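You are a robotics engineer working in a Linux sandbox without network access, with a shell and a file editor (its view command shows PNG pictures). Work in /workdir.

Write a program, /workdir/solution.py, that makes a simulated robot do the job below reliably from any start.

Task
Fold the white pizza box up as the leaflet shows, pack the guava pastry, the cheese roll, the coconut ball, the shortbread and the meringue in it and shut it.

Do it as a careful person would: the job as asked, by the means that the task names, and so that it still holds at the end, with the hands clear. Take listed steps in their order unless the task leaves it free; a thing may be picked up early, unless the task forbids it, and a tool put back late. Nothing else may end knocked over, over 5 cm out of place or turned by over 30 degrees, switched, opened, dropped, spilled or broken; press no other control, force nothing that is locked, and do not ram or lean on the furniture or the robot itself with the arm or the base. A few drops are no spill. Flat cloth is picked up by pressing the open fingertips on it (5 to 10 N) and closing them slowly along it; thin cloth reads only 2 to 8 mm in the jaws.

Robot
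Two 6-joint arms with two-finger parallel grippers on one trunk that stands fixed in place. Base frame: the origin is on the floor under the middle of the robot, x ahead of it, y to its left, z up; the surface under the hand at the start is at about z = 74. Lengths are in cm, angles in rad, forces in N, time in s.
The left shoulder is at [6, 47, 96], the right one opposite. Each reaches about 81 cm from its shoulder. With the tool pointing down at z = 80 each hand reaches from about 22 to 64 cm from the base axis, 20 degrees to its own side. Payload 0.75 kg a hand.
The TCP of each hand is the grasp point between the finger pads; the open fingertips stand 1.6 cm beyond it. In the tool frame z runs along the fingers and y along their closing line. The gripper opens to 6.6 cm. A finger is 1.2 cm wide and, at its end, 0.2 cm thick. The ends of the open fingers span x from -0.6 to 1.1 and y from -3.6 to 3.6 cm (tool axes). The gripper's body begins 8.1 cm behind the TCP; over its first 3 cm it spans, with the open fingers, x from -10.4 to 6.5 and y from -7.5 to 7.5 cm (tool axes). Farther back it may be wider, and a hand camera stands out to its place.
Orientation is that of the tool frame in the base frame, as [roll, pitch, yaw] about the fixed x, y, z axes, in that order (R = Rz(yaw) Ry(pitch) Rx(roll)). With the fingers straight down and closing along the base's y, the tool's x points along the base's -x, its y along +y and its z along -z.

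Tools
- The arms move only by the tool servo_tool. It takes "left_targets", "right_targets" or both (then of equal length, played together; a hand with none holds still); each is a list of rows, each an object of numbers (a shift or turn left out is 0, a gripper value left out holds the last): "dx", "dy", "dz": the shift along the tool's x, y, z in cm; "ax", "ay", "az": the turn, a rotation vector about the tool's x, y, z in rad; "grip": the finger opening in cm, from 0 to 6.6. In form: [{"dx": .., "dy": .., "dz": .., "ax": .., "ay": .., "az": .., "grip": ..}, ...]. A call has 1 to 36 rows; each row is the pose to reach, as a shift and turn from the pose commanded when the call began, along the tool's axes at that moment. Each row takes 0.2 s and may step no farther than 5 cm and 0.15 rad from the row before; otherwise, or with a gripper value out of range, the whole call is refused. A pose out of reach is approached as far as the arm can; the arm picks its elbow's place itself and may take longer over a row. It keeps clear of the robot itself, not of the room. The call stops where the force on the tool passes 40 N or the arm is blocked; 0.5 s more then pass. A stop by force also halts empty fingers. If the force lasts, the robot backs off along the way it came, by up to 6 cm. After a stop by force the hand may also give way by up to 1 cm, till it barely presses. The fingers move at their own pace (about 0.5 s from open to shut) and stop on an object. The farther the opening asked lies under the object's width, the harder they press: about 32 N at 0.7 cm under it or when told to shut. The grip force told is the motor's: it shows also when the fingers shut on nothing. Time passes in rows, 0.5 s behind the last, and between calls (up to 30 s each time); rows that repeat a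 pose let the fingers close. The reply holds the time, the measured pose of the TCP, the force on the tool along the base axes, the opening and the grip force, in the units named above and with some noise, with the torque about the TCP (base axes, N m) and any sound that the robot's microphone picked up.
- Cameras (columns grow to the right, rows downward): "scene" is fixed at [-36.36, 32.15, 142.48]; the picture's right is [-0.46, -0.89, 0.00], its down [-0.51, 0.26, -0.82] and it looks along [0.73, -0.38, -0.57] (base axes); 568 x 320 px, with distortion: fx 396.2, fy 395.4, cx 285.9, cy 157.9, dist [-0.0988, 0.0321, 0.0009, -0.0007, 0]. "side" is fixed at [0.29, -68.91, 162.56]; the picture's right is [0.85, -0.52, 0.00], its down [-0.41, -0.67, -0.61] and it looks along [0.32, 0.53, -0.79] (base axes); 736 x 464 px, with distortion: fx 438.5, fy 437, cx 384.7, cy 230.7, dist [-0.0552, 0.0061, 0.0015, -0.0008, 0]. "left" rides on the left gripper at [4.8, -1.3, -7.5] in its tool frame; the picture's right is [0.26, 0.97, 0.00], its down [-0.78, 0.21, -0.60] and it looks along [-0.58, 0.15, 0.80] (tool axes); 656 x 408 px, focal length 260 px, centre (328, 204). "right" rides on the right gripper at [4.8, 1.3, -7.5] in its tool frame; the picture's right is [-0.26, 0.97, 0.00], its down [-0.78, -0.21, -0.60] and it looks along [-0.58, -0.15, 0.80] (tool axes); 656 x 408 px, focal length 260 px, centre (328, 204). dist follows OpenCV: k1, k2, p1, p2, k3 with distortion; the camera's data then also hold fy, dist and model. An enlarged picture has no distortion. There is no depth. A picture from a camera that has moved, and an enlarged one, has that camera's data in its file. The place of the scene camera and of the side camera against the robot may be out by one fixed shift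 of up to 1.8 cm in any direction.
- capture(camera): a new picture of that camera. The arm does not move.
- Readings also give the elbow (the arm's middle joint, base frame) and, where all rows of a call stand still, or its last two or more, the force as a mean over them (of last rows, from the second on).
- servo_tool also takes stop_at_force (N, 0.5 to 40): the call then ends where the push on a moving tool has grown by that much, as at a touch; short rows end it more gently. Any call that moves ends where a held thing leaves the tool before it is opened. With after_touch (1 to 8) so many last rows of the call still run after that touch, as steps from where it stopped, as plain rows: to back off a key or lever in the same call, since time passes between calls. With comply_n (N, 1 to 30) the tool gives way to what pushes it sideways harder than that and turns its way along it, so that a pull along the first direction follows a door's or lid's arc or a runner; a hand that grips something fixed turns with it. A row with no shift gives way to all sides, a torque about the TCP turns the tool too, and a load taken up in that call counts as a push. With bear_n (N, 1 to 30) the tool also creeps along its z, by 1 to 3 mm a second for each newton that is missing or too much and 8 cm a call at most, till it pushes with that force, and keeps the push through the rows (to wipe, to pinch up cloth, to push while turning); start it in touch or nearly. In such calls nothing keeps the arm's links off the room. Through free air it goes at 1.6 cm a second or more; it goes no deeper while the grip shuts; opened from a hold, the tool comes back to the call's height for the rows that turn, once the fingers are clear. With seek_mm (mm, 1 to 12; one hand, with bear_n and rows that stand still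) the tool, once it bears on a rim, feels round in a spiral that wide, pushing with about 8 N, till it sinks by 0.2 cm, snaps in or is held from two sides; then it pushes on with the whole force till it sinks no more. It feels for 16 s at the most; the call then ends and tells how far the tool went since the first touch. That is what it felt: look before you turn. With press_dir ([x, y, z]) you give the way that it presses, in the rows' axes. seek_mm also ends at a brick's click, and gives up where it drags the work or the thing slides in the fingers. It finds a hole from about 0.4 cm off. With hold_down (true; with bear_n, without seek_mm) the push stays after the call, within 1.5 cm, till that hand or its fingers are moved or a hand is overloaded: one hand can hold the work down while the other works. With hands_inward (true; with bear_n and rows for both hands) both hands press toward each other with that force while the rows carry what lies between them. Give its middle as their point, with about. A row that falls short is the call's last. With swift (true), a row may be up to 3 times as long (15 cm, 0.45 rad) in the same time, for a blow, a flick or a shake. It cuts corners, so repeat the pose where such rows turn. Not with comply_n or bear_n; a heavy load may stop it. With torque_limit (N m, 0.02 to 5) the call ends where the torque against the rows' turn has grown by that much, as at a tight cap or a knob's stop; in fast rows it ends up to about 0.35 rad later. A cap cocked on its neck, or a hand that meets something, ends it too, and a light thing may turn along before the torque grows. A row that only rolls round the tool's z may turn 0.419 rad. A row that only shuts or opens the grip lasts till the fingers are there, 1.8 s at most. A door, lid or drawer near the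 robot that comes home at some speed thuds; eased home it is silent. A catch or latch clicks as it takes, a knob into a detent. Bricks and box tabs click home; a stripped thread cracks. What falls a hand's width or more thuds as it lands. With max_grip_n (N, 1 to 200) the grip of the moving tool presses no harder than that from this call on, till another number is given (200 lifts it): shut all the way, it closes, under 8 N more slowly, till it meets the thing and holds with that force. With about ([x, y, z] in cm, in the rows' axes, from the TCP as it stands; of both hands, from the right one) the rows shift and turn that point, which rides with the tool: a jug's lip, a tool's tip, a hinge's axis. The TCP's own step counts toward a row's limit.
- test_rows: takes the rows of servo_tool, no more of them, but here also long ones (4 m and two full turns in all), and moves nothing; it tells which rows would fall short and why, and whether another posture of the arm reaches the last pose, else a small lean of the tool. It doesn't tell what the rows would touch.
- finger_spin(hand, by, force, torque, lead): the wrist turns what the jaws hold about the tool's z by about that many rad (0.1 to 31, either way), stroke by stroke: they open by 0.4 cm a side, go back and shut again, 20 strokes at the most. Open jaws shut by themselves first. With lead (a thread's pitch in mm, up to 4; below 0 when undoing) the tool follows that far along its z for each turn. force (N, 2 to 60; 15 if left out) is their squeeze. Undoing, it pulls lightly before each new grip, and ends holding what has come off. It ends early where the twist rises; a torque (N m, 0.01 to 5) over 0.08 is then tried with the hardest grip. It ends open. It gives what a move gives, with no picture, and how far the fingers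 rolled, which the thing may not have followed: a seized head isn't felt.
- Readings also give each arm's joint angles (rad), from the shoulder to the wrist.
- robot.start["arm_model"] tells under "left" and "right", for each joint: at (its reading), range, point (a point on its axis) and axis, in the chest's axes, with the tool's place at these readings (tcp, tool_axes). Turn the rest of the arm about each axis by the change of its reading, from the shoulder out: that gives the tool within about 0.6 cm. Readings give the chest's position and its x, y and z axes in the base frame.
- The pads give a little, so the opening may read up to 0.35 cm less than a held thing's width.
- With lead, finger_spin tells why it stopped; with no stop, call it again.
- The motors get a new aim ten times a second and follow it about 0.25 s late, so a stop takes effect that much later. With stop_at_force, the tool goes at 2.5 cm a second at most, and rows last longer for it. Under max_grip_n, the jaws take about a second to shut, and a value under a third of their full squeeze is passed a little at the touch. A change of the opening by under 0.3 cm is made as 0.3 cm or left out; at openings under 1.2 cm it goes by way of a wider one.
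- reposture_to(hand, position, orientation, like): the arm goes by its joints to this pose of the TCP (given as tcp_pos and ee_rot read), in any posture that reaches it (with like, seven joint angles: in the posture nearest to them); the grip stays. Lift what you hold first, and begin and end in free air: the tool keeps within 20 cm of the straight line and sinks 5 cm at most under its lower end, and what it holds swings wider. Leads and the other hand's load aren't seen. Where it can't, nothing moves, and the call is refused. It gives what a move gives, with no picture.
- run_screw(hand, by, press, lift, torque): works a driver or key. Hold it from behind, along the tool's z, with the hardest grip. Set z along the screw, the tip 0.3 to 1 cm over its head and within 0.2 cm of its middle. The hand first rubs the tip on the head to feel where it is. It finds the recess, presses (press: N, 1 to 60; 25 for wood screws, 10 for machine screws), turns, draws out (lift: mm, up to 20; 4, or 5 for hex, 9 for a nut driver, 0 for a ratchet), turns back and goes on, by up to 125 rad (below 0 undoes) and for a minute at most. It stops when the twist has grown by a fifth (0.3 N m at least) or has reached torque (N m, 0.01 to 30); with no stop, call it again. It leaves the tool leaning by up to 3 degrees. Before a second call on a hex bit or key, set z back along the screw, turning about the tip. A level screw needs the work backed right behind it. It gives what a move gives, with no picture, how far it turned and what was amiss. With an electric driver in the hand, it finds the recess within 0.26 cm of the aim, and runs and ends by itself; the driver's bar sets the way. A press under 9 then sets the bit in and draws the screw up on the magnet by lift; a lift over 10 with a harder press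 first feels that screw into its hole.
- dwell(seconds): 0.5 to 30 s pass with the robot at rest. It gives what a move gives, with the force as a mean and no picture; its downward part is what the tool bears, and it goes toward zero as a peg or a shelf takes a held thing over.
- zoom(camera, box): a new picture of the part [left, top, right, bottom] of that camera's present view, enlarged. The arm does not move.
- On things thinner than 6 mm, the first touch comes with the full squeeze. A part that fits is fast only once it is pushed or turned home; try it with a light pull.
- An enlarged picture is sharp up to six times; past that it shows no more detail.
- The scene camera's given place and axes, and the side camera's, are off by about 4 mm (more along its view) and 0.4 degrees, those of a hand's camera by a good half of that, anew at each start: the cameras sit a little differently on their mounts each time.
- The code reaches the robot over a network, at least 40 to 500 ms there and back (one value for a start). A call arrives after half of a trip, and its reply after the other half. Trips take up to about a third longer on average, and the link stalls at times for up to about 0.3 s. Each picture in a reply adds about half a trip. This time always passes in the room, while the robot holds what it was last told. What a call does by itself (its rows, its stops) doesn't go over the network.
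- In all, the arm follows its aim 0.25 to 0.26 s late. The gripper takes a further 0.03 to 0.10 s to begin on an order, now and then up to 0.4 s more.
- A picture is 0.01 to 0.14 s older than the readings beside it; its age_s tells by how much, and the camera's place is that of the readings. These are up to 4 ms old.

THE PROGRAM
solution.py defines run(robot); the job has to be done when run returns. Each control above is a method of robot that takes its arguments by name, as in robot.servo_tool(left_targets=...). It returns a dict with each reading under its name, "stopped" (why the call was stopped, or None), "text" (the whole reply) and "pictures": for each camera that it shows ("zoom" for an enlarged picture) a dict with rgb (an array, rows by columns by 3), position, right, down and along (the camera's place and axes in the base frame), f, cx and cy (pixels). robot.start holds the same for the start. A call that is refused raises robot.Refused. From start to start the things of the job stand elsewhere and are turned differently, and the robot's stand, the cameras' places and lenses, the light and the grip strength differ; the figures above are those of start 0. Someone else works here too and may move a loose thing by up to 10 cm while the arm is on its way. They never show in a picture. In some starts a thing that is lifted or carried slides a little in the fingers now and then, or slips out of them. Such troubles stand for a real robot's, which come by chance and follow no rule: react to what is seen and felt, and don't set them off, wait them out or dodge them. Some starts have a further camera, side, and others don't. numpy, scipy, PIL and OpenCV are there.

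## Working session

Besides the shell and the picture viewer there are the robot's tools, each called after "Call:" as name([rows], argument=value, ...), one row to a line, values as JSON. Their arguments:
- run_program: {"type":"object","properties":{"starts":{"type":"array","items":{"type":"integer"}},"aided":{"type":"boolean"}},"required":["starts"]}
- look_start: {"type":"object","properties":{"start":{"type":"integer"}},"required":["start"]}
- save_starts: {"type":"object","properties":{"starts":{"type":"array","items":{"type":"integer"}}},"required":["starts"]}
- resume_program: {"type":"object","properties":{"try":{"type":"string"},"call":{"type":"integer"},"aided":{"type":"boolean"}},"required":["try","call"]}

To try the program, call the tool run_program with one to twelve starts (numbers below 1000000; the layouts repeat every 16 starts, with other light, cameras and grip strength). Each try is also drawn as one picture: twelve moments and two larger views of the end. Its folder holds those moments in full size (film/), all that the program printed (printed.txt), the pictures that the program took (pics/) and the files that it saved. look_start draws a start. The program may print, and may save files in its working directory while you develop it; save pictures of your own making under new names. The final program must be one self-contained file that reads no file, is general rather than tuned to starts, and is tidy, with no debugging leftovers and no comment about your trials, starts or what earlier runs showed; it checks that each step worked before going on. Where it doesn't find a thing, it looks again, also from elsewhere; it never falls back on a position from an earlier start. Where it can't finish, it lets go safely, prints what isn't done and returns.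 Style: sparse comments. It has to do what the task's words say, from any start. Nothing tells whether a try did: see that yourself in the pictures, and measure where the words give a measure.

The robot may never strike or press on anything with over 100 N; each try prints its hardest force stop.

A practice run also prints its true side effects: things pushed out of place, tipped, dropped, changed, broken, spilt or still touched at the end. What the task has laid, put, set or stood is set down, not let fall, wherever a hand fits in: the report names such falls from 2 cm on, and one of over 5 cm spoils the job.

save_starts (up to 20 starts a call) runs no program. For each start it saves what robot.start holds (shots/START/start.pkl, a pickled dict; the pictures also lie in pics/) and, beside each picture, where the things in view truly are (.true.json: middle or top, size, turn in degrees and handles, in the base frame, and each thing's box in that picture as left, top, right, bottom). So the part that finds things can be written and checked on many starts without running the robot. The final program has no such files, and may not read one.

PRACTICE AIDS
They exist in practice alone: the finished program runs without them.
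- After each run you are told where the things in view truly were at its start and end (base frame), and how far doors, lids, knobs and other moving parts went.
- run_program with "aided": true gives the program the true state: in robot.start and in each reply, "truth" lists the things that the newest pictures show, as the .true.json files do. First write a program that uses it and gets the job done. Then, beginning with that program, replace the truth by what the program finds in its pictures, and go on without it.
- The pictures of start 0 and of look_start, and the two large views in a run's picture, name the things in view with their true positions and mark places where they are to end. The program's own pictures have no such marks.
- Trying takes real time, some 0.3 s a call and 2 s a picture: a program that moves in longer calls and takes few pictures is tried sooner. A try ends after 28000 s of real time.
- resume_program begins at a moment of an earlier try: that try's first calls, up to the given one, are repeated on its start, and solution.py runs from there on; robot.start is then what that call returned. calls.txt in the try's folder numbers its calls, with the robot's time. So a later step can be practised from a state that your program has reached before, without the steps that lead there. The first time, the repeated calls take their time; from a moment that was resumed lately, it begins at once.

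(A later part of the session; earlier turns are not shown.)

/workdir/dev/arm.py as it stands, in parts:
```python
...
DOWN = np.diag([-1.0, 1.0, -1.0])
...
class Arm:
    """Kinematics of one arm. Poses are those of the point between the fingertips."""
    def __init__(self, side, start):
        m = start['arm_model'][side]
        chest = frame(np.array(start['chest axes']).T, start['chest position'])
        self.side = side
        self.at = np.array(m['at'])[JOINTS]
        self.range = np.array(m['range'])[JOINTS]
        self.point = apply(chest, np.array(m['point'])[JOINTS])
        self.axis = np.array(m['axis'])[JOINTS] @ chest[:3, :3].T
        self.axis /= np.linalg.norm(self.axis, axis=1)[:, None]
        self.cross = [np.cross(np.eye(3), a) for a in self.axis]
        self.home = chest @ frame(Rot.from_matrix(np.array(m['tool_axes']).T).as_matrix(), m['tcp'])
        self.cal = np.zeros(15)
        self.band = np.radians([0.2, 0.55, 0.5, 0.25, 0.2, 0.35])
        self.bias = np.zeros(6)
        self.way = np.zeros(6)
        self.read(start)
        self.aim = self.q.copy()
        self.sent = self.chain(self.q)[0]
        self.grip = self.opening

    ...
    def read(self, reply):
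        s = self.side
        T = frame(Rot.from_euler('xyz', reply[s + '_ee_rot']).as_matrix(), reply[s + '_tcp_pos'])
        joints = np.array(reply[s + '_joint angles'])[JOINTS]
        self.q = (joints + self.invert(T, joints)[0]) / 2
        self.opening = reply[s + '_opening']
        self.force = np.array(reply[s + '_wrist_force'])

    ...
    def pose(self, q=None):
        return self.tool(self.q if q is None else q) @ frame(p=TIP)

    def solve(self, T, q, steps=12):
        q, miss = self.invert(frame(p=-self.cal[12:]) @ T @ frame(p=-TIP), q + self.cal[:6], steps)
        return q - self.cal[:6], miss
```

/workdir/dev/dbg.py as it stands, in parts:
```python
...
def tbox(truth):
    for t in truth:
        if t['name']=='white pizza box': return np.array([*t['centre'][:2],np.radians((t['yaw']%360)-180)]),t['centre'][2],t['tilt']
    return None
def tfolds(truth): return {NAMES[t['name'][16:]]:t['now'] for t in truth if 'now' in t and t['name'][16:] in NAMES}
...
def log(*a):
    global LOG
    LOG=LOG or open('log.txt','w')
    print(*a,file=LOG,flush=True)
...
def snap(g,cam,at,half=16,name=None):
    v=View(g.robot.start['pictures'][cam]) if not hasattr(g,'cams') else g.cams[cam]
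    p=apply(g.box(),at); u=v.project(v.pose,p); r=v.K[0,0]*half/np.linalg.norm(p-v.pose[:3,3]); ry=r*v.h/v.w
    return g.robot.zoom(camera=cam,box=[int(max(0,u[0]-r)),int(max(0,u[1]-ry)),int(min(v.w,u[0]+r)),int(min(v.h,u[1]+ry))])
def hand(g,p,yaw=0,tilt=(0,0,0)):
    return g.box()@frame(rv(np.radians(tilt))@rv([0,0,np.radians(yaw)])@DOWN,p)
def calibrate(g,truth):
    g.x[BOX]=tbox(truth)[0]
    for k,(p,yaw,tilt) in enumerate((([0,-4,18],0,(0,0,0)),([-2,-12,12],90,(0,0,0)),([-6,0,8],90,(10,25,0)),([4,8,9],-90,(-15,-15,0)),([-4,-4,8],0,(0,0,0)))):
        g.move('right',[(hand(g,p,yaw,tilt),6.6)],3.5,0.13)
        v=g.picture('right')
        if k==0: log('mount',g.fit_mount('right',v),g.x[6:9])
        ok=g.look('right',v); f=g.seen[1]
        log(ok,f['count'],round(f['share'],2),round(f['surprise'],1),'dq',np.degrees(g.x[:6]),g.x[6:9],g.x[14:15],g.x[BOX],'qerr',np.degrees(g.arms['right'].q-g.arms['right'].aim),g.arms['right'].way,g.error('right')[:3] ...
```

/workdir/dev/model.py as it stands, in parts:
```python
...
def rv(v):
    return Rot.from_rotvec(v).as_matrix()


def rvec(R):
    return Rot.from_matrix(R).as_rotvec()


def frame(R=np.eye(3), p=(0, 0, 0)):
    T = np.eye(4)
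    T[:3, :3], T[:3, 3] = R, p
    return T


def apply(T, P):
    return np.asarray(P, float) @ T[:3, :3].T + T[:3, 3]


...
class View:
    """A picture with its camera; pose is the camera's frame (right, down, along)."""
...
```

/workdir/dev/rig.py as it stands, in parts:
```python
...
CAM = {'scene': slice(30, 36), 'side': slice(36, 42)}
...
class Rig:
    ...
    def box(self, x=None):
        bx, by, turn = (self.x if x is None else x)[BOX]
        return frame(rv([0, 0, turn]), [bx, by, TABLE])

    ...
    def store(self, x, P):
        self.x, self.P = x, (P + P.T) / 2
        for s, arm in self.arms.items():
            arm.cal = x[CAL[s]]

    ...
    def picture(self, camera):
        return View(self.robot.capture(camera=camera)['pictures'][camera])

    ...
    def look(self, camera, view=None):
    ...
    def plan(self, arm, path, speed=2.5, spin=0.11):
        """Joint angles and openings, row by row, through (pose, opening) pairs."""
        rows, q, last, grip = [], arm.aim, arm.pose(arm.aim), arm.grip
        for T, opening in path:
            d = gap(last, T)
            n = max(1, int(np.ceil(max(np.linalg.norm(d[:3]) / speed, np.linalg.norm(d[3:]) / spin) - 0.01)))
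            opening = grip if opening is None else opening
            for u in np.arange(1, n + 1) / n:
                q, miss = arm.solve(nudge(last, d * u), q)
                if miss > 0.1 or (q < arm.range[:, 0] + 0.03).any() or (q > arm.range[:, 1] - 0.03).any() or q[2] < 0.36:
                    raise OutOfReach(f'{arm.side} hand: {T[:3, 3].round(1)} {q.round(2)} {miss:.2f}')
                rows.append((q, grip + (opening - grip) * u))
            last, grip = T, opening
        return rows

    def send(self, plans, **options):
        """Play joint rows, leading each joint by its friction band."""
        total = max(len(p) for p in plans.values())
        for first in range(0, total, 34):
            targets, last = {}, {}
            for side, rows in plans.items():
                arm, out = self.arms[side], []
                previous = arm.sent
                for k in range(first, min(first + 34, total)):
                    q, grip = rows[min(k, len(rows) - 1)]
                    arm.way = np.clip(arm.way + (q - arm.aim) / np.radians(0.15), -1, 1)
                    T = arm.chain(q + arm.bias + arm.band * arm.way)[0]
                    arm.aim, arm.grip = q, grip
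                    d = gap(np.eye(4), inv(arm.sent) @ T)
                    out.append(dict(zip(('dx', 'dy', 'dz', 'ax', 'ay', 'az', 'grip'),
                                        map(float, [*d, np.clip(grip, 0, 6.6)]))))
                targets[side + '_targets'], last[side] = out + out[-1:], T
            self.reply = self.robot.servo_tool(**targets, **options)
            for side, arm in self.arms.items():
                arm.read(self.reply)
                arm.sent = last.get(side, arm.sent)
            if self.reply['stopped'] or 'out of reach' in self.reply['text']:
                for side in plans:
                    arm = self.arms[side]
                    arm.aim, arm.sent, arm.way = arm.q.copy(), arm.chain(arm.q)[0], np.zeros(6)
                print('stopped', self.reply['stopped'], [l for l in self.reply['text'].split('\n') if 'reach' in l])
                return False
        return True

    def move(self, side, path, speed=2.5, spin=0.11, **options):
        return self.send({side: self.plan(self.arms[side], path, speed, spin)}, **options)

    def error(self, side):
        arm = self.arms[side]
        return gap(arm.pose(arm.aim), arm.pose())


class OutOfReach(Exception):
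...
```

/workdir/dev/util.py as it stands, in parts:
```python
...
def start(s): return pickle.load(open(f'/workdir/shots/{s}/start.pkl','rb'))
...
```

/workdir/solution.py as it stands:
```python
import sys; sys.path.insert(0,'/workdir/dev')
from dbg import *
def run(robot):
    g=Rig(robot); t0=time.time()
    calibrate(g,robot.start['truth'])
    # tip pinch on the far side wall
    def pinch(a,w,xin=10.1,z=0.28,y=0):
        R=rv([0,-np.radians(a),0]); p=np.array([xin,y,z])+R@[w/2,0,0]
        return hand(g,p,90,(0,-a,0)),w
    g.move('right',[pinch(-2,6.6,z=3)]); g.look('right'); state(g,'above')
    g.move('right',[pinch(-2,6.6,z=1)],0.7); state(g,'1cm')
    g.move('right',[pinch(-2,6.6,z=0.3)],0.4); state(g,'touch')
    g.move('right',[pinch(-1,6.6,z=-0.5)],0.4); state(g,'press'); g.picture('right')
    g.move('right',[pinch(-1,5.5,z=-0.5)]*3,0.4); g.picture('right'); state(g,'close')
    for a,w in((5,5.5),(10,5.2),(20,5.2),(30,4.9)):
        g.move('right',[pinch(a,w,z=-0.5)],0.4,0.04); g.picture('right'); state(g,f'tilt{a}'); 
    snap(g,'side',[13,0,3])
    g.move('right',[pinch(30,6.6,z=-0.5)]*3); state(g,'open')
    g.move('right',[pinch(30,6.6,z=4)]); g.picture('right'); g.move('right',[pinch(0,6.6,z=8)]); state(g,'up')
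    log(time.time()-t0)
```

```bash
cd /workdir; python3 - <<'E'
import re
s=open('dev/rig.py').read()
s=s.replace('''    def error(self, side):''','''    def travel(self, side, T, opening=None, speed=3.5):
        """Go through free air on a straight line, the wrist turning within its range."""
        arm = self.arms[side]
        goal = arm.posture(T)
        if goal is None:
            raise OutOfReach(f'{side} hand: {T[:3, 3].round(1)}')
        p0 = arm.pose(arm.aim)[:3, 3]
        n = int(abs(goal - arm.aim)[3:].max() / 0.5) + 1
        path = []
        for u in np.arange(1, n + 1) / n:
            R = arm.pose(arm.aim + u * (goal - arm.aim))[:3, :3]
            path.append((frame(R, p0 + u * (T[:3, 3] - p0)), opening))
        ok = self.move(side, path, speed, 0.125)
        self.learn(side)
        return ok

    def learn(self, side):
        """In free air, what is left between aim and reading is the servo's own error."""
        arm = self.arms[side]
        for j in range(6):
            h = np.array([1.0, arm.way[j]])
            P = arm.doubt[j] + np.diag(np.radians([0.08, 0.02]) ** 2)
            gain = P @ h / (h @ P @ h + np.radians(0.12) ** 2)
            arm.bias[j], arm.band[j] = [arm.bias[j], arm.band[j]] + gain * (arm.aim[j] - arm.q[j])
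            arm.doubt[j] = P - np.outer(gain, h @ P)
        arm.band = np.clip(arm.band, 0.001, 0.02)

    def error(self, side):''')
s=s.replace("if miss > 0.1 or (q < arm.range[:, 0] + 0.03).any() or (q > arm.range[:, 1] - 0.03).any() or q[2] < 0.36:","if miss > 0.1 or not arm.allows(q):")
s=s.replace("""            self.reply = self.robot.servo_tool(**targets, **options)
""","""            self.reply = self.robot.servo_tool(**targets, **options)
            self.trace = getattr(self, 'trace', [])
""").replace("""                arm.sent = last.get(side, arm.sent)
""","""                arm.sent = last.get(side, arm.sent)
                if side in last: self.trace.append((side, arm.aim + arm.bias + arm.band * arm.way, arm.q, arm.way.copy(), arm.aim, arm.force))
""")
open('dev/rig.py','w').write(s)
s=open('dev/arm.py').read()
s=s.replace("        self.way = np.zeros(6)\n","        self.way = np.zeros(6)\n        self.doubt = np.tile(np.diag(np.radians([0.4, 0.15]) ** 2), (6, 1, 1))\n")
s+='''
    def allows(self, q):
        return bool((q > self.range[:, 0] + 0.04).all() and (q < self.range[:, 1] - 0.04).all() and q[2] > 0.36)

    def posture(self, T):
        """Joint angles for a pose with the elbow up and the wrist not flipped, or None."""
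        wrist = T[:3, 3] - 21.6 * T[:3, 2] - self.point[1]
        swing = np.arctan2(wrist[1], wrist[0]) * np.sign(self.axis[0][2])
        q = np.array([swing, 0.3, 1.3, 0.0, 1.5, 0.0])
        q[5] = rvec(self.pose(q)[:3, :3].T @ T[:3, :3])[2]
        q, miss = self.solve(T, q, 40)
        q[5] = (q[5] + np.pi) % (2 * np.pi) - np.pi
        return q if miss < 0.1 and self.allows(q) else None
'''
open('dev/arm.py','w').write(s)
s=open('dev/dbg.py').read()
s=s.replace("g.move('right',[(hand(g,p,yaw,tilt),6.6)],3.5,0.13)","g.travel('right',hand(g,p,yaw,tilt),6.6)")
open('dev/dbg.py','w').write(s)
s=open('solution.py').read()
s=s.replace("g.move('right',[pinch(-2,6.6,z=3)]);","g.travel('right',*pinch(-2,6.6,z=3));")
open('solution.py','w').write(s)
E
python3 - <<'E'
import sys; sys.path.insert(0,'/workdir/dev')
from dbg import *
import util
d=util.start(11); print(d['right_ee_rot'],d['left_ee_rot'])
for h in('right','left'):
    a=Arm(h,d); print(a.axis[0],a.axis[5],a.home[:3,2])
    for yaw in(0,90,-90,150):
        print(a.posture(frame(rv([0,0,np.radians(yaw)])@DOWN,[42,-20 if h=='right' else 20,80])))
E
```

```text
[-3.124, -0.011, -3.138] [3.124, -0.014, 3.136]
[0. 0. 1.] [-0.01 -0.02 -1.  ] [-0.01 -0.02 -1.  ]
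[0.64 0.54 1.63 0.   0.97 0.64]
[ 0.65  0.54  1.64 -0.    0.96 -0.92]
[0.64 0.53 1.66 0.   0.96 2.21]
[ 0.65  0.53  1.65 -0.    0.96 -1.97]
[ 0.  0. -1.] [ 0.01 -0.02  1.  ] [-0.01  0.02 -1.  ]
[0.64 0.54 1.63 0.   0.97 0.64]
[0.64 0.53 1.66 0.   0.96 2.21]
[ 0.65  0.54  1.64 -0.    0.96 -0.92]
None
```

Call:
run_program(starts=[11], aided=true)

```text
start 11: the program ran to its end; ended at 40 s after 31 calls; force stops 0; side effects: none; picture: runs/008_start11/film.png
truly, at the start (base frame, cm): white pizza box middle [42.0, -26.5, 74.1], turned 168.0 degrees; guava pastry middle [40.4, 18.2, 75.4], turned -109.0 degrees; white pizza box inside top [42.0, -26.6, 74.3], turned 168.0 degrees; cheese roll middle [37.8, 10.2, 75.5], turned -109.0 degrees; coconut ball middle [48.4, 14.8, 75.8], turned -114.0 degrees; shortbread middle [47.8, 5.9, 75.3], turned -114.0 degrees; meringue middle [56.3, 11.3, 75.9], turned -112.0 degrees; white pizza box right front ear middle [31.2, -11.8, 74.1], turned to -0.0 degrees (shut 90.0, open 0.0); white pizza box right side middle [28.7, -23.8, 74.1], turned to 0.0 degrees (shut 90.0, open 0.0); white pizza box front wall middle [44.5, -14.6, 74.1], turned to -0.0 degrees (shut 90.0, open 0.0); white pizza box wall top middle [45.0, -12.0, 74.1], turned to -0.0 degrees (shut 90.0, open 0.0); white pizza box inner wall middle [45.5, -9.3, 74.1], turned to 0.0 degrees (shut 90.0, open 0.0); baking sheet middle [46.7, 10.9, 74.4], turned -113.0 degrees; white pizza box right back ear middle [26.3, -35.5, 74.1], turned to 0.0 degrees (shut 90.0, open 0.0); white pizza box back wall middle [39.6, -38.3, 74.1], turned to -0.0 degrees (shut 90.0, open 0.0); white pizza box left front ear middle [57.8, -17.2,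 74.1], turned to -0.0 degrees (shut 90.0, open 0.0)
truly, at the end (base frame, cm): white pizza box middle [42.0, -26.3, 74.1], turned 168.0 degrees; guava pastry middle [40.4, 18.2, 75.4], turned -109.0 degrees; white pizza box inside top [41.9, -26.5, 74.3], turned 168.0 degrees; cheese roll middle [37.8, 10.2, 75.5], turned -109.0 degrees; coconut ball middle [48.4, 14.8, 75.8], turned -114.0 degrees; shortbread middle [47.8, 5.9, 75.3], turned -114.0 degrees; meringue middle [56.3, 11.3, 75.9], turned -112.0 degrees; white pizza box left side middle [55.3, -29.0, 74.2], turned to 1.1 degrees (shut 90.0, open 0.0); white pizza box left back ear middle [52.8, -40.8, 74.2], turned to 0.2 degrees (shut 90.0, open 0.0); white pizza box left front ear middle [57.7, -17.0, 74.2], turned to 0.0 degrees (shut 90.0, open 0.0); white pizza box back wall middle [39.6, -38.1, 74.1], turned to -0.0 degrees (shut 90.0, open 0.0); white pizza box front wall middle [44.4, -14.5, 74.2], turned to 0.1 degrees (shut 90.0, open 0.0); white pizza box wall top middle [44.9, -11.8, 74.2], turned to -0.0 degrees (shut 90.0, open 0.0); white pizza box inner wall middle [45.5, -9.2, 74.2], turned to -0.0 degrees (shut 90.0, open 0.0); white pizza box left lid wing middle [49.5, -52.3, 74.2], turned to 0.0 degrees (shut 90.0, open 0.0); leaflet middle [80.8, -35.9, 87.3], turned -84.0 degrees
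truly, parts that move: white pizza box right front ear turns from 90 (shut) to 0 (open) degrees: -0 at the start, -0 to -0 on the way, -0 at the end; white pizza box right side turns from 90 (shut) to 0 (open) degrees: 0 at the start, 0 to 0 on the way, 0 at the end; white pizza box front wall turns from 90 (shut) to 0 (open) degrees: -0 at the start, -0 to 0.1 on the way, 0.1 at the end; white pizza box wall top turns from 90 (shut) to 0 (open) degrees: -0 at the start, -0 to -0 on the way, -0 at the end; white pizza box inner wall turns from 90 (shut) to 0 (open) degrees: 0 at the start, 0 to 0 on the way, -0 at the end; white pizza box right back ear turns from 90 (shut) to 0 (open) degrees: 0 at the start, 0 to 0 on the way, 0 at the end; white pizza box back wall turns from 90 (shut) to 0 (open) degrees: -0 at the start, -0 to -0 on the way, -0 at the end; white pizza box left front ear turns from 90 (shut) to 0 (open) degrees: -0 at the start, -0 to -0 on the way, 0 at the end
```

```bash
cd /workdir; cat $(ls -d runs/* | tail -1)/log.txt
```

```text
mount True [-0.35  0.06 -0.  ]
True 135 0.95 1.3 dq [-0.18 -0.03 -0.04  2.02  2.27 -0.86] [-0.35  0.06 -0.01] [0.05] [ 41.24 -26.1   -0.22] qerr [ 0.03  0.09  0.19  0.66 -0.05 -0.12] [-1.    1.    1.    0.96 -1.   -1.  ] [-0.19  0.19 -0.14]
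True 286 1.0 2.4 dq [-0.2  -0.21 -0.03  2.07  2.36 -1.73] [-0.34  0.08  0.  ] [-0.1] [ 41.26 -26.06  -0.21] qerr [-0.12  0.11  0.02  0.55 -0.46 -0.65] [-1. -1.  1. -1. -1. -1.] [ 0.11  0.14 -0.07]
True 139 1.0 0.7 dq [-0.33 -0.23  0.01  2.15  2.33 -2.47] [-0.34  0.08 -0.  ] [-0.09] [ 41.17 -26.08  -0.2 ] qerr [ 0.12  0.23 -0.34 -0.1   0.38  0.12] [ 1.  1. -1.  1.  1. -1.] [-0.01  0.07 -0.  ]
True 244 1.0 0.8 dq [-0.32 -0.34  0.09  2.19  2.36 -2.43] [-0.34  0.09 -0.  ] [-0.13] [ 41.12 -26.09  -0.2 ] qerr [-0.22 -0.05  0.06 -0.52 -0.17 -0.01] [ 1.  1. -1. -1. -1.  1.] [ 0.26 -0.22  0.07]
True 115 0.98 0.6 dq [-0.36 -0.31  0.04  2.2   2.39 -2.47] [-0.34  0.09 -0.01] [-0.12] [ 41.14 -26.11  -0.2 ] qerr [ 0.12  0.03 -0.13  0.54  0.06 -0.07] [-1. -1.  1.  1. -1. -1.] [-0.06  0.23  0.03]
above      t=24 tip [13.14  0.03  2.77] err [-0.23  0.1  -0.06] F [-8.22 -5.24  2.6 ] w 6.59 0.0 box (array([ 42. , -26.5]), -12, 74.1, 0) {} 
1cm        t=25 tip [13.26  0.12  0.8 ] err [-0.14  0.12 -0.08] F [-8.13 -4.71  2.7 ] w 6.59 0.0 box (array([ 42. , -26.5]), -12, 74.1, 0) {} 
touch      t=26 tip [13.5   0.28  0.3 ] err [0.11 0.28 0.11] F [-2.97 -2.44  2.3 ] w 6.59 0.0 box (array([ 42. , -26.5]), -12, 74.1, 0) {} 
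press      t=28 tip [13.58  0.3   0.19] err [0.18 0.3  0.74] F [ 3.15  3.6  13.3 ] w 6.59 0.1 box (array([ 42. , -26.5]), -12, 74.1, 0) {} 
close      t=29 tip [13.49  0.36  0.29] err [0.64 0.36 0.83] F [9.01 5.4  3.3 ] w 5.69 2.9 box (array([ 42.4, -26.4]), -12, 74.1, 0) {'side+': 1.3} 
tilt5      t=31 tip [13.41  0.3   0.58] err [0.57 0.3  0.84] F [7.15 2.98 4.8 ] w 5.51 0.0 box (array([ 42.4, -26.4]), -12, 74.1, 0) {'side+': 1.1} 
tilt10     t=32 tip [13.18  0.29  0.77] err [0.52 0.29 0.81] F [6.28 4.74 4.  ] w 5.18 0.1 box (array([ 42.4, -26.4]), -12, 74.1, 0) {'side+': 1.1} 
tilt20     t=34 tip [13.14  0.24  1.23] err [0.6  0.24 0.84] F [5.05 2.76 4.8 ] w 5.18 0.1 box (array([ 42.4, -26.4]), -12, 74.1, 0) {'side+': 1.1} 
tilt30     t=36 tip [12.82  0.21  1.59] err [0.6  0.21 0.86] F [3.92 2.33 4.3 ] w 4.79 0.0 box (array([ 42.5, -26.5]), -12, 74.1, 0) {'side+': 1.1} 
open       t=37 tip [13.15  0.36  2.06] err [0.19 0.36 0.91] F [-6.83 -5.06  4.6 ] w 6.59 0.2 box (array([ 42.1, -26.3]), -12, 74.1, 0) {'side+': 1.1} 
up         t=40 tip [13.35 -0.15  7.87] err [-0.05 -0.15 -0.13] F [-9.03 -4.79  0.9 ] w 6.59 0.0 box (array([ 42. , -26.3]), -12, 74.1, 0) {'side+': 1.1} 
74.07462096214294
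```

```bash
cd /workdir; cat > dev/sheet.py <<'E'
import sys,glob,numpy as np,cv2
from PIL import Image
# usage: sheet.py run|last first last cols [width] [crop x0 y0 x1 y1]
run=sys.argv[1]
if run=='last': run=sorted(glob.glob('/workdir/runs/*'))[-1]
elif not run.startswith('runs'): run=sorted(glob.glob(f'/workdir/runs/{run}*'))[-1]
a,b,cols=map(int,sys.argv[2:5]); W=int(sys.argv[5]) if len(sys.argv)>5 else 400
kind=sys.argv[6] if len(sys.argv)>6 else ''
fs=[f for f in sorted(glob.glob(run+'/pics/*.png')) if a<=int(f.split('/')[-1].split('_')[0])<=b and (kind in('','all') or kind in f.split('/')[-1])]
ims=[]
for f in fs:
    im=np.array(Image.open(f).convert('RGB'))
    if len(sys.argv)>7 and 'zoom' not in f: x0,y0,x1,y1=map(int,sys.argv[7:11]); im=im[y0:y1,x0:x1]
    im=cv2.resize(im,(W,int(W*.62)),interpolation=cv2.INTER_AREA); cv2.putText(im,f.split('/')[-1][:-4],(3,14),0,0.5,(255,255,0),1); ims.append(im)
while len(ims)%cols: ims.append(ims[0]*0)
Image.fromarray(np.vstack([np.hstack(ims[i:i+cols]) for i in range(0,len(ims),cols)])).save('/workdir/v.png')
E
python3 dev/sheet.py last 15 40 4 400 all 170 20 490 220
```

```text
(no output)
```

View /workdir/v.png

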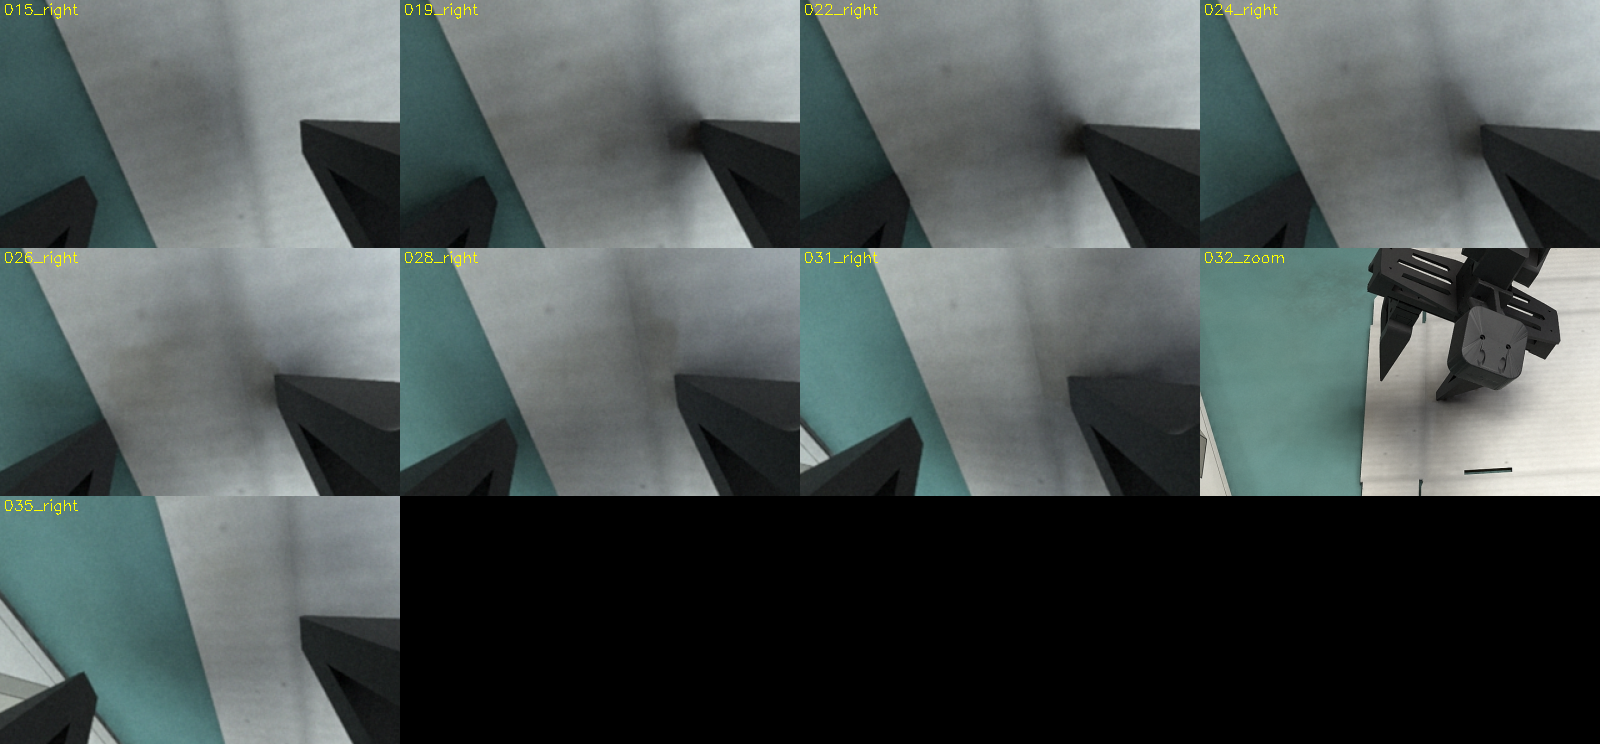

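```bash
cd /workdir; cat >> dev/dbg.py <<'E'

class Counted:
    def __init__(s,robot,n=0): s._r=robot; s.n=n; s.start=robot.start; s.Refused=robot.Refused
    def __getattr__(s,k):
        f=getattr(s._r,k)
        def call(**kw):
            s.n+=1
            return f(**kw)
        return call
def ckpt(g,name):
    d={k:v for k,v in g.__dict__.items() if k not in('robot','seen')}
    d.setdefault('cams',{c:View(p) for c,p in g.robot.start['pictures'].items() if c in CAM})
    pickle.dump((g.robot.n,d),open(f'ck_{name}.pkl','wb')); log('CKPT',name,'call',g.robot.n)
def restore(robot,run,name,cls=None):
    import glob
    n,d=pickle.load(open(glob.glob(f'/workdir/runs/{run}*/ck_{name}.pkl')[0],'rb'))
    cls=cls or Rig; g=cls.__new__(cls); g.__dict__.update(d); g.robot=Counted(robot,n); g.store(g.x,g.P); return g
def state(g,tag='',side='right'):
    tr=g.reply.get('truth',[]); b=tbox(tr); B=g.box(); a=g.arms[side]; T=inv(B)@a.pose()
    known={'clock','chest position','chest axes'}
    extra=[l for l in g.reply['text'].split('\n') if not l.startswith(('left_','right_','clock','chest','right joints','left joints'))]
    log(f'{tag:9s} #{getattr(g.robot,"n",0)} tips',apply(T,[0,a.opening/2,0]),apply(T,[0,-a.opening/2,0]),'err',(B[:3,:3].T@g.error(side)[:3]).round(1),'F',(B[:3,:3].T@a.force).round(0),'w',a.opening,g.reply[side+'_grip_force'],
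        'box',b and (*b[0][:2].tolist(),round(np.degrees(b[0][2])),b[1],b[2]),{k:round(v) for k,v in tfolds(tr).items() if abs(v)>0.5},extra or '')
E
cat > solution.py <<'E'
import sys; sys.path.insert(0,'/workdir/dev')
from dbg import *
def run(robot):
    g=Rig(Counted(robot)); t0=time.time()
    calibrate(g,robot.start['truth'])
    def pinch(a,w,xin=10.3,z=0.28,y=0,grip=None):
        R=rv([0,-np.radians(a),0]); p=np.array([xin,y,z])+R@[w/2,0,0]
        return hand(g,p,90,(0,-a,0)),w if grip is None else grip
    g.travel('right',*pinch(-5,6.6,z=3)); g.look('right'); state(g,'above')
    g.move('right',[pinch(-5,6.6,z=1.3)],0.7); state(g,'1cm'); ckpt(g,'a')
    g.move('right',[pinch(-5,6.6,z=0.5)],0.4); state(g,'touch')
    g.move('right',[pinch(-5,5.8,z=0.45)]*2,0.4); state(g,'close')
    g.move('right',[pinch(-2,5.8,z=-0.6)],0.4); state(g,'press'); g.picture('right')
    g.move('right',[pinch(-2,5.7,z=-0.6,grip=0)]*6,0.4,max_grip_n=4); g.picture('right'); state(g,'close')
    for a,w in((3,5.6),(10,5.6),(20,5.5),(30,5.4)):
        g.move('right',[pinch(a,w,z=-0.6,grip=0)],0.4,0.04); g.picture('right'); state(g,f'tilt{a}'); 
    snap(g,'side',[13,0,3])
    g.move('right',[pinch(30,5.4,z=-0.2,grip=6.6)]*3); state(g,'open')
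    g.move('right',[pinch(30,6.6,z=4)]); g.picture('right'); g.move('right',[pinch(0,6.6,z=8)]); state(g,'up')
    log(time.time()-t0)
E
cat > dev/last.sh <<'E'
cd /workdir; d=$(ls -d runs/* | tail -1); echo $d; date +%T; grep -v '^True\|^mount' $d/log.txt | cut -c1-${1:-260}
E
```

```text
(no output)
```

Call:
run_program(starts=[11], aided=true)

```text
start 11: the program ran to its end; ended at 47 s after 32 calls; force stops 0; side effects: none; picture: runs/009_start11/film.png
truly, at the start (base frame, cm): white pizza box middle [42.0, -26.5, 74.1], turned 168.0 degrees; guava pastry middle [40.4, 18.2, 75.4], turned -109.0 degrees; white pizza box inside top [42.0, -26.6, 74.3], turned 168.0 degrees; cheese roll middle [37.8, 10.2, 75.5], turned -109.0 degrees; coconut ball middle [48.4, 14.8, 75.8], turned -114.0 degrees; shortbread middle [47.8, 5.9, 75.3], turned -114.0 degrees; meringue middle [56.3, 11.3, 75.9], turned -112.0 degrees; white pizza box right front ear middle [31.2, -11.8, 74.1], turned to -0.0 degrees (shut 90.0, open 0.0); white pizza box right side middle [28.7, -23.8, 74.1], turned to 0.0 degrees (shut 90.0, open 0.0); white pizza box front wall middle [44.5, -14.6, 74.1], turned to -0.0 degrees (shut 90.0, open 0.0); white pizza box wall top middle [45.0, -12.0, 74.1], turned to -0.0 degrees (shut 90.0, open 0.0); white pizza box inner wall middle [45.5, -9.3, 74.1], turned to 0.0 degrees (shut 90.0, open 0.0); baking sheet middle [46.7, 10.9, 74.4], turned -113.0 degrees; white pizza box right back ear middle [26.3, -35.5, 74.1], turned to 0.0 degrees (shut 90.0, open 0.0); white pizza box back wall middle [39.6, -38.3, 74.1], turned to -0.0 degrees (shut 90.0, open 0.0); white pizza box left front ear middle [57.8, -17.2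, 74.1], turned to -0.0 degrees (shut 90.0, open 0.0)
truly, at the end (base frame, cm): white pizza box middle [41.1, -26.0, 74.1], turned 169.0 degrees; guava pastry middle [40.4, 18.2, 75.4], turned -109.0 degrees; white pizza box inside top [41.1, -26.2, 74.3], turned 169.0 degrees; cheese roll middle [37.8, 10.2, 75.5], turned -109.0 degrees; coconut ball middle [48.4, 14.8, 75.8], turned -114.0 degrees; shortbread middle [47.8, 5.9, 75.3], turned -114.0 degrees; meringue middle [56.3, 11.3, 75.9], turned -112.0 degrees; white pizza box left side middle [54.5, -28.7, 74.2], turned to 0.1 degrees (shut 90.0, open 0.0); white pizza box left back ear middle [52.1, -40.5, 74.2], turned to 0.2 degrees (shut 90.0, open 0.0); white pizza box left front ear middle [56.8, -16.7, 74.2], turned to 0.2 degrees (shut 90.0, open 0.0); white pizza box back wall middle [38.8, -37.9, 74.1], turned to 0.0 degrees (shut 90.0, open 0.0); white pizza box front wall middle [43.5, -14.2, 74.2], turned to 0.2 degrees (shut 90.0, open 0.0); white pizza box wall top middle [44.1, -11.5, 74.2], turned to -0.0 degrees (shut 90.0, open 0.0); white pizza box inner wall middle [44.6, -8.9, 74.2], turned to -0.0 degrees (shut 90.0, open 0.0); leaflet middle [80.8, -35.9, 87.3], turned -84.0 degrees; white pizza box left lid wing middle [48.8, -52.0, 74.2], turned to 0.0 degrees (shut 90.0, open 0.0)
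truly, parts that move: white pizza box right front ear turns from 90 (shut) to 0 (open) degrees: -0 at the start, -0 to -0 on the way, -0 at the end; white pizza box right side turns from 90 (shut) to 0 (open) degrees: 0 at the start, 0 to 0 on the way, 0 at the end; white pizza box front wall turns from 90 (shut) to 0 (open) degrees: -0 at the start, -0 to 0.2 on the way, 0.2 at the end; white pizza box wall top turns from 90 (shut) to 0 (open) degrees: -0 at the start, -0 to -0 on the way, -0 at the end; white pizza box inner wall turns from 90 (shut) to 0 (open) degrees: 0 at the start, 0 to 0 on the way, -0 at the end; white pizza box right back ear turns from 90 (shut) to 0 (open) degrees: 0 at the start, 0 to 0 on the way, 0 at the end; white pizza box back wall turns from 90 (shut) to 0 (open) degrees: -0 at the start, -0 to -0 on the way, 0 at the end; white pizza box left front ear turns from 90 (shut) to 0 (open) degrees: -0 at the start, -0 to 0.2 on the way, 0.2 at the end
```

```bash
sh /workdir/dev/last.sh
```

```text
runs/009_start11
06:24:10
above     #12 tips [10.05 -0.1   2.76] [16.61 -0.11  2.13] err [-0.2 -0.  -0.2] F [-9. -5.  3.] w 6.59 0.0 box (42.0, -26.5, -12, 74.1, 0) {} 
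1cm       #13 tips [10.27  0.06  1.36] [16.84  0.06  0.75] err [-0.   0.1  0. ] F [-7. -4.  3.] w 6.59 0.0 box (42.0, -26.5, -12, 74.1, 0) {} 
CKPT a call 13
touch     #14 tips [10.31  0.06  0.63] [16.87  0.06  0.03] err [0.  0.1 0.1] F [-8. -6.  4.] w 6.59 0.0 box (42.0, -26.5, -12, 74.1, 0) {} 
close     #15 tips [10.66  0.09  0.53] [16.44  0.08  0.07] err [0.4 0.1 0.1] F [11.  5. -1.] w 5.8 0.6 box (42.0, -26.5, -12, 74.1, 0) {} 
press     #16 tips [10.77  0.03  0.32] [16.56  0.03  0.17] err [0.5 0.  0.9] F [7. 2. 7.] w 5.8 0.6 box (42.0, -26.5, -12, 74.1, 0) {} 
close     #19 tips [11.35  0.18  0.32] [15.85  0.18  0.25] err [0.5 0.2 1. ] F [ 1. -1.  4.] w 4.5 2.1 box (41.9, -26.4, -11, 74.1, 0) {} 
tilt3     #21 tips [11.64  0.25  0.32] [15.16  0.25  0.52] err [0.3 0.2 0.9] F [3. 1. 7.] w 3.53 0.9 box (42.2, -26.4, -12, 74.1, 0) {} 
tilt10    #23 tips [12.75  0.39  0.35] [13.53  0.4   0.49] err [0.1 0.4 0.5] F [4. 3. 3.] w 0.79 0.1 box (43.2, -26.3, -12, 74.1, 0) {} 
tilt20    #25 tips [13.    0.19  0.37] [13.    0.19  0.37] err [0.1 0.2 0. ] F [ 7.  5. -2.] w 0.0 0.1 box (43.4, -26.4, -12, 74.1, 0) {} 
tilt30    #27 tips [12.59  0.08  0.52] [12.62  0.08  0.54] err [-0.   0.1 -0.2] F [ 6.  4. -4.] w 0.04 0.0 box (43.3, -26.4, -12, 74.1, 0) {} 
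open      #29 tips [10.23  0.32  0.35] [15.79  0.31  3.67] err [0.4 0.3 0.9] F [1. 0. 3.] w 6.48 0.0 box (41.3, -26.0, -11, 74.1, 0) {} 
up        #32 tips [10.17 -0.07  7.98] [16.76 -0.08  7.94] err [-0.1 -0.1 -0. ] F [-9. -5.  1.] w 6.59 0.0 box (41.1, -26.0, -11, 74.1, 0) {} 
123.50678515434265
```

```bash
cd /workdir; cat > solution.py <<'E'
import sys; sys.path.insert(0,'/workdir/dev')
from dbg import *
def run(robot):
    g=restore(robot,'009','a'); t0=time.time()
    def pinch(a,w,xin=10.3,z=0.28,y=0,grip=None):
        R=rv([0,-np.radians(a),0]); p=np.array([xin,y,z])+R@[w/2,0,0]
        return hand(g,p,90,(0,-a,0)),w if grip is None else grip
    g.move('right',[pinch(-5,6.6,z=0.4)],0.4); state(g,'touch')
    g.move('right',[pinch(-5,6.6,z=0.4,xin=8.9)],0.3); state(g,'push')
    g.move('right',[pinch(-3.5,6.6,z=-0.6,xin=8.9)],0.3); state(g,'press'); 
    g.move('right',[pinch(-3.0,6.5,z=-0.6,xin=8.9,grip=0)]*2+[pinch(5,6.2,z=-0.6,xin=8.9,grip=0)],0.4,0.02,max_grip_n=4); g.picture('right'); state(g,'close')
    for a,w in((12,6.0),(20,5.8),(30,5.6)):
        g.move('right',[pinch(a,w,z=-0.6,xin=8.9,grip=0)],0.4,0.04); g.picture('right'); state(g,f'tilt{a}'); 
    snap(g,'side',[13,0,3])
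    g.move('right',[pinch(30,5.6,z=0.8,xin=8.9,grip=6.6)]*3); state(g,'open')
    g.move('right',[pinch(30,6.6,z=4)]); g.picture('right'); g.move('right',[pinch(0,6.6,z=8)]); state(g,'up')
    log(time.time()-t0)
E
```

```text
(no output)
```

Call:
resume_program(try="009_start11", call=13, aided=true)

```text
start 11: the program ran to its end; ended at 43 s after 16 calls; force stops 0; side effects: none; picture: runs/010_start11/film.png
truly, at the start (base frame, cm): white pizza box middle [42.0, -26.5, 74.1], turned 168.0 degrees; guava pastry middle [40.4, 18.2, 75.4], turned -109.0 degrees; white pizza box inside top [42.0, -26.6, 74.3], turned 168.0 degrees; cheese roll middle [37.8, 10.2, 75.5], turned -109.0 degrees; coconut ball middle [48.4, 14.8, 75.8], turned -114.0 degrees; shortbread middle [47.8, 5.9, 75.3], turned -114.0 degrees; meringue middle [56.3, 11.3, 75.9], turned -112.0 degrees; white pizza box right front ear middle [31.2, -11.8, 74.1], turned to -0.0 degrees (shut 90.0, open 0.0); white pizza box right side middle [28.7, -23.8, 74.1], turned to 0.0 degrees (shut 90.0, open 0.0); white pizza box front wall middle [44.5, -14.6, 74.1], turned to -0.0 degrees (shut 90.0, open 0.0); white pizza box wall top middle [45.0, -12.0, 74.1], turned to -0.0 degrees (shut 90.0, open 0.0); white pizza box inner wall middle [45.5, -9.3, 74.1], turned to 0.0 degrees (shut 90.0, open 0.0); baking sheet middle [46.7, 10.9, 74.4], turned -113.0 degrees; white pizza box right back ear middle [26.3, -35.5, 74.1], turned to 0.0 degrees (shut 90.0, open 0.0); white pizza box back wall middle [39.6, -38.3, 74.1], turned to -0.0 degrees (shut 90.0, open 0.0); white pizza box left front ear middle [57.8, -17.2, 74.1], turned to -0.0 degrees (shut 90.0, open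 0.0)
truly, at the end (base frame, cm): white pizza box middle [42.2, -25.9, 74.2], turned 168.0 degrees; guava pastry middle [40.4, 18.2, 75.4], turned -109.0 degrees; white pizza box inside top [42.2, -26.1, 74.3], turned 168.0 degrees; cheese roll middle [37.8, 10.2, 75.5], turned -109.0 degrees; coconut ball middle [48.4, 14.8, 75.8], turned -114.0 degrees; shortbread middle [47.8, 5.9, 75.3], turned -114.0 degrees; meringue middle [56.3, 11.3, 75.9], turned -112.0 degrees; white pizza box left side middle [55.5, -28.8, 74.2], turned to 0.4 degrees (shut 90.0, open 0.0); white pizza box left back ear middle [52.9, -40.5, 74.2], turned to 0.1 degrees (shut 90.0, open 0.0); white pizza box left front ear middle [58.0, -16.8, 74.2], turned to 0.0 degrees (shut 90.0, open 0.0); white pizza box back wall middle [39.7, -37.8, 74.2], turned to -0.0 degrees (shut 90.0, open 0.0); white pizza box front wall middle [44.7, -14.1, 74.2], turned to 0.1 degrees (shut 90.0, open 0.0); white pizza box wall top middle [45.3, -11.5, 74.2], turned to -0.0 degrees (shut 90.0, open 0.0); white pizza box inner wall middle [45.8, -8.8, 74.2], turned to -0.0 degrees (shut 90.0, open 0.0); white pizza box left lid wing middle [49.5, -52.0, 74.2], turned to 0.0 degrees (shut 90.0, open 0.0); leaflet middle [80.8, -35.9, 87.3], turned -84.0 degrees
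truly, parts that move: white pizza box right front ear turns from 90 (shut) to 0 (open) degrees: -0 at the start, -0 to -0 on the way, -0 at the end; white pizza box right side turns from 90 (shut) to 0 (open) degrees: 0 at the start, 0 to 0 on the way, 0 at the end; white pizza box front wall turns from 90 (shut) to 0 (open) degrees: -0 at the start, -0 to 0.1 on the way, 0.1 at the end; white pizza box wall top turns from 90 (shut) to 0 (open) degrees: -0 at the start, -0 to -0 on the way, -0 at the end; white pizza box inner wall turns from 90 (shut) to 0 (open) degrees: 0 at the start, 0 to 0 on the way, -0 at the end; white pizza box right back ear turns from 90 (shut) to 0 (open) degrees: 0 at the start, 0 to 0 on the way, 0 at the end; white pizza box back wall turns from 90 (shut) to 0 (open) degrees: -0 at the start, -0 to -0 on the way, -0 at the end; white pizza box left front ear turns from 90 (shut) to 0 (open) degrees: -0 at the start, -0 to -0 on the way, 0 at the end
```

```bash
sh /workdir/dev/last.sh
```

```text
runs/010_start11
06:27:45
touch     #14 tips [10.38  0.11  0.61] [16.94  0.1   0.03] err [0.1 0.1 0.2] F [-6. -4.  3.] w 6.59 0.0 box (42.0, -26.5, -12, 74.1, 0) {} 
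push      #15 tips [ 9.53 -0.09  0.55] [16.1  -0.14  0.03] err [ 0.6 -0.1  0.2] F [10.  5. -1.] w 6.59 0.0 box (42.0, -26.5, -12, 74.1, 0) {} 
press     #16 tips [ 9.59 -0.13  0.34] [16.1  -0.18  0.01] err [ 0.7 -0.2  1. ] F [5. 1. 9.] w 6.52 0.0 box (42.0, -26.5, -12, 74.1, 0) {} 
close     #18 tips [10.43  0.14  0.36] [14.33  0.14  0.74] err [0.4 0.1 0.9] F [2. 1. 3.] w 3.92 0.4 box (42.5, -26.3, -12, 74.1, 0) {} 
tilt12    #20 tips [11.5   0.28  0.35] [12.51  0.28  0.57] err [0.2 0.3 0.4] F [ 5.  3. -1.] w 1.04 0.1 box (43.4, -26.2, -13, 74.1, 0) {} 
tilt20    #22 tips [11.71  0.09  0.33] [11.71  0.09  0.33] err [ 0.1  0.1 -0.1] F [ 7.  5. -3.] w 0.0 11.3 box (43.5, -26.3, -13, 74.1, 0) {} 
tilt30    #24 tips [11.33  0.15  0.74] [11.33  0.15  0.74] err [ 0.   0.2 -0.1] F [ 7.  5. -4.] w 0.0 11.6 box (43.5, -26.3, -13, 74.2, 0) {} 
open      #26 tips [8.44 0.12 0.44] [14.16  0.17  3.71] err [-0.   0.1 -0.1] F [ 6.  5. -4.] w 6.59 0.0 box (42.2, -25.9, -12, 74.2, 0) {} 
up        #29 tips [10.18 -0.09  7.87] [16.77 -0.11  7.85] err [-0.1 -0.1 -0.1] F [-9. -5.  1.] w 6.59 0.0 box (42.2, -25.9, -12, 74.2, 0) {} 
56.21291995048523
```

```bash
cd /workdir; cat > solution.py <<'E'
import sys; sys.path.insert(0,'/workdir/dev')
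from dbg import *
def run(robot):
    g=restore(robot,'009','a'); t0=time.time()
    def pinch(a,w,xin=10.3,z=0.28,y=0,grip=None):
        R=rv([0,-np.radians(a),0]); p=np.array([xin,y,z])+R@[w/2,0,0]
        return hand(g,p,90,(0,-a,0)),w if grip is None else grip
    g.move('right',[pinch(-5,6.6,z=0.4)],0.4); state(g,'touch')
    g.move('right',[pinch(-5,6.6,z=0.4,xin=8.5)],0.3); state(g,'push')
    g.move('right',[pinch(-3.5,6.6,z=-0.6,xin=8.7)],0.3); state(g,'press'); 
    for k in range(2):
        g.move('right',[pinch(-3.5,6.6,z=-0.6,xin=8.7,grip=0)]*2,0.4,0.02,max_grip_n=5); state(g,'close')
    robot.zoom(camera='right',box=[200,120,330,200])
    for a in(-2,0,3,6,12,20,30):
        w=g.arms['right'].opening
        g.move('right',[pinch(a,w,z=-0.6,xin=8.7+(6.6-w)/2,grip=0)],0.4,0.02); state(g,f'tilt{a}'); 
        if a in(0,6,20): robot.zoom(camera='right',box=[200,120,330,200])
    snap(g,'side',[13,0,3])
    g.move('right',[pinch(30,5.6,z=0.8,xin=8.9,grip=6.6)]*3); state(g,'open')
    g.move('right',[pinch(30,6.6,z=4)]); g.picture('right'); g.move('right',[pinch(0,6.6,z=8)]); state(g,'up')
    log(time.time()-t0)
E
```

```text
(no output)
```

Call:
resume_program(try="009_start11", call=13, aided=true)

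```text
start 11: the program ran to its end; ended at 55 s after 21 calls; force stops 0; side effects: none; picture: runs/011_start11/film.png
truly, at the start (base frame, cm): white pizza box middle [42.0, -26.5, 74.1], turned 168.0 degrees; guava pastry middle [40.4, 18.2, 75.4], turned -109.0 degrees; white pizza box inside top [42.0, -26.6, 74.3], turned 168.0 degrees; cheese roll middle [37.8, 10.2, 75.5], turned -109.0 degrees; coconut ball middle [48.4, 14.8, 75.8], turned -114.0 degrees; shortbread middle [47.8, 5.9, 75.3], turned -114.0 degrees; meringue middle [56.3, 11.3, 75.9], turned -112.0 degrees; white pizza box right front ear middle [31.2, -11.8, 74.1], turned to -0.0 degrees (shut 90.0, open 0.0); white pizza box right side middle [28.7, -23.8, 74.1], turned to 0.0 degrees (shut 90.0, open 0.0); white pizza box front wall middle [44.5, -14.6, 74.1], turned to -0.0 degrees (shut 90.0, open 0.0); white pizza box wall top middle [45.0, -12.0, 74.1], turned to -0.0 degrees (shut 90.0, open 0.0); white pizza box inner wall middle [45.5, -9.3, 74.1], turned to 0.0 degrees (shut 90.0, open 0.0); baking sheet middle [46.7, 10.9, 74.4], turned -113.0 degrees; white pizza box right back ear middle [26.3, -35.5, 74.1], turned to 0.0 degrees (shut 90.0, open 0.0); white pizza box back wall middle [39.6, -38.3, 74.1], turned to -0.0 degrees (shut 90.0, open 0.0); white pizza box left front ear middle [57.8, -17.2, 74.1], turned to -0.0 degrees (shut 90.0, open 0.0)
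truly, at the end (base frame, cm): white pizza box middle [39.6, -25.8, 74.1], turned 169.0 degrees; guava pastry middle [40.4, 18.2, 75.4], turned -109.0 degrees; white pizza box inside top [39.6, -26.0, 74.3], turned 169.0 degrees; cheese roll middle [37.8, 10.2, 75.5], turned -109.0 degrees; coconut ball middle [48.4, 14.8, 75.8], turned -114.0 degrees; shortbread middle [47.8, 5.9, 75.3], turned -114.0 degrees; meringue middle [56.3, 11.3, 75.9], turned -112.0 degrees; white pizza box left side middle [52.9, -28.5, 74.2], turned to 0.3 degrees (shut 90.0, open 0.0); white pizza box left back ear middle [50.5, -40.2, 74.2], turned to 0.3 degrees (shut 90.0, open 0.0); white pizza box left front ear middle [55.3, -16.5, 74.2], turned to 0.3 degrees (shut 90.0, open 0.0); white pizza box front wall middle [42.0, -14.0, 74.2], turned to 0.0 degrees (shut 90.0, open 0.0); white pizza box back wall middle [37.2, -37.6, 74.1], turned to 0.0 degrees (shut 90.0, open 0.0); white pizza box wall top middle [42.5, -11.3, 74.2], turned to 0.0 degrees (shut 90.0, open 0.0); white pizza box inner wall middle [43.0, -8.6, 74.2], turned to 0.0 degrees (shut 90.0, open 0.0); leaflet middle [80.8, -35.9, 87.3], turned -84.0 degrees; white pizza box left lid wing middle [47.2, -51.8, 74.2], turned to 0.0 degrees (shut 90.0, open 0.0)
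truly, parts that move: white pizza box right front ear turns from 90 (shut) to 0 (open) degrees: -0 at the start, -0 to -0 on the way, -0 at the end; white pizza box right side turns from 90 (shut) to 0 (open) degrees: 0 at the start, 0 to 0 on the way, 0 at the end; white pizza box front wall turns from 90 (shut) to 0 (open) degrees: -0 at the start, -0 to -0 on the way, 0 at the end; white pizza box wall top turns from 90 (shut) to 0 (open) degrees: -0 at the start, -0 to -0 on the way, 0 at the end; white pizza box inner wall turns from 90 (shut) to 0 (open) degrees: 0 at the start, 0 to 0 on the way, 0 at the end; white pizza box right back ear turns from 90 (shut) to 0 (open) degrees: 0 at the start, 0 to 0 on the way, 0 at the end; white pizza box back wall turns from 90 (shut) to 0 (open) degrees: -0 at the start, -0 to -0 on the way, 0 at the end; white pizza box left front ear turns from 90 (shut) to 0 (open) degrees: -0 at the start, -0 to 0.3 on the way, 0.3 at the end
```

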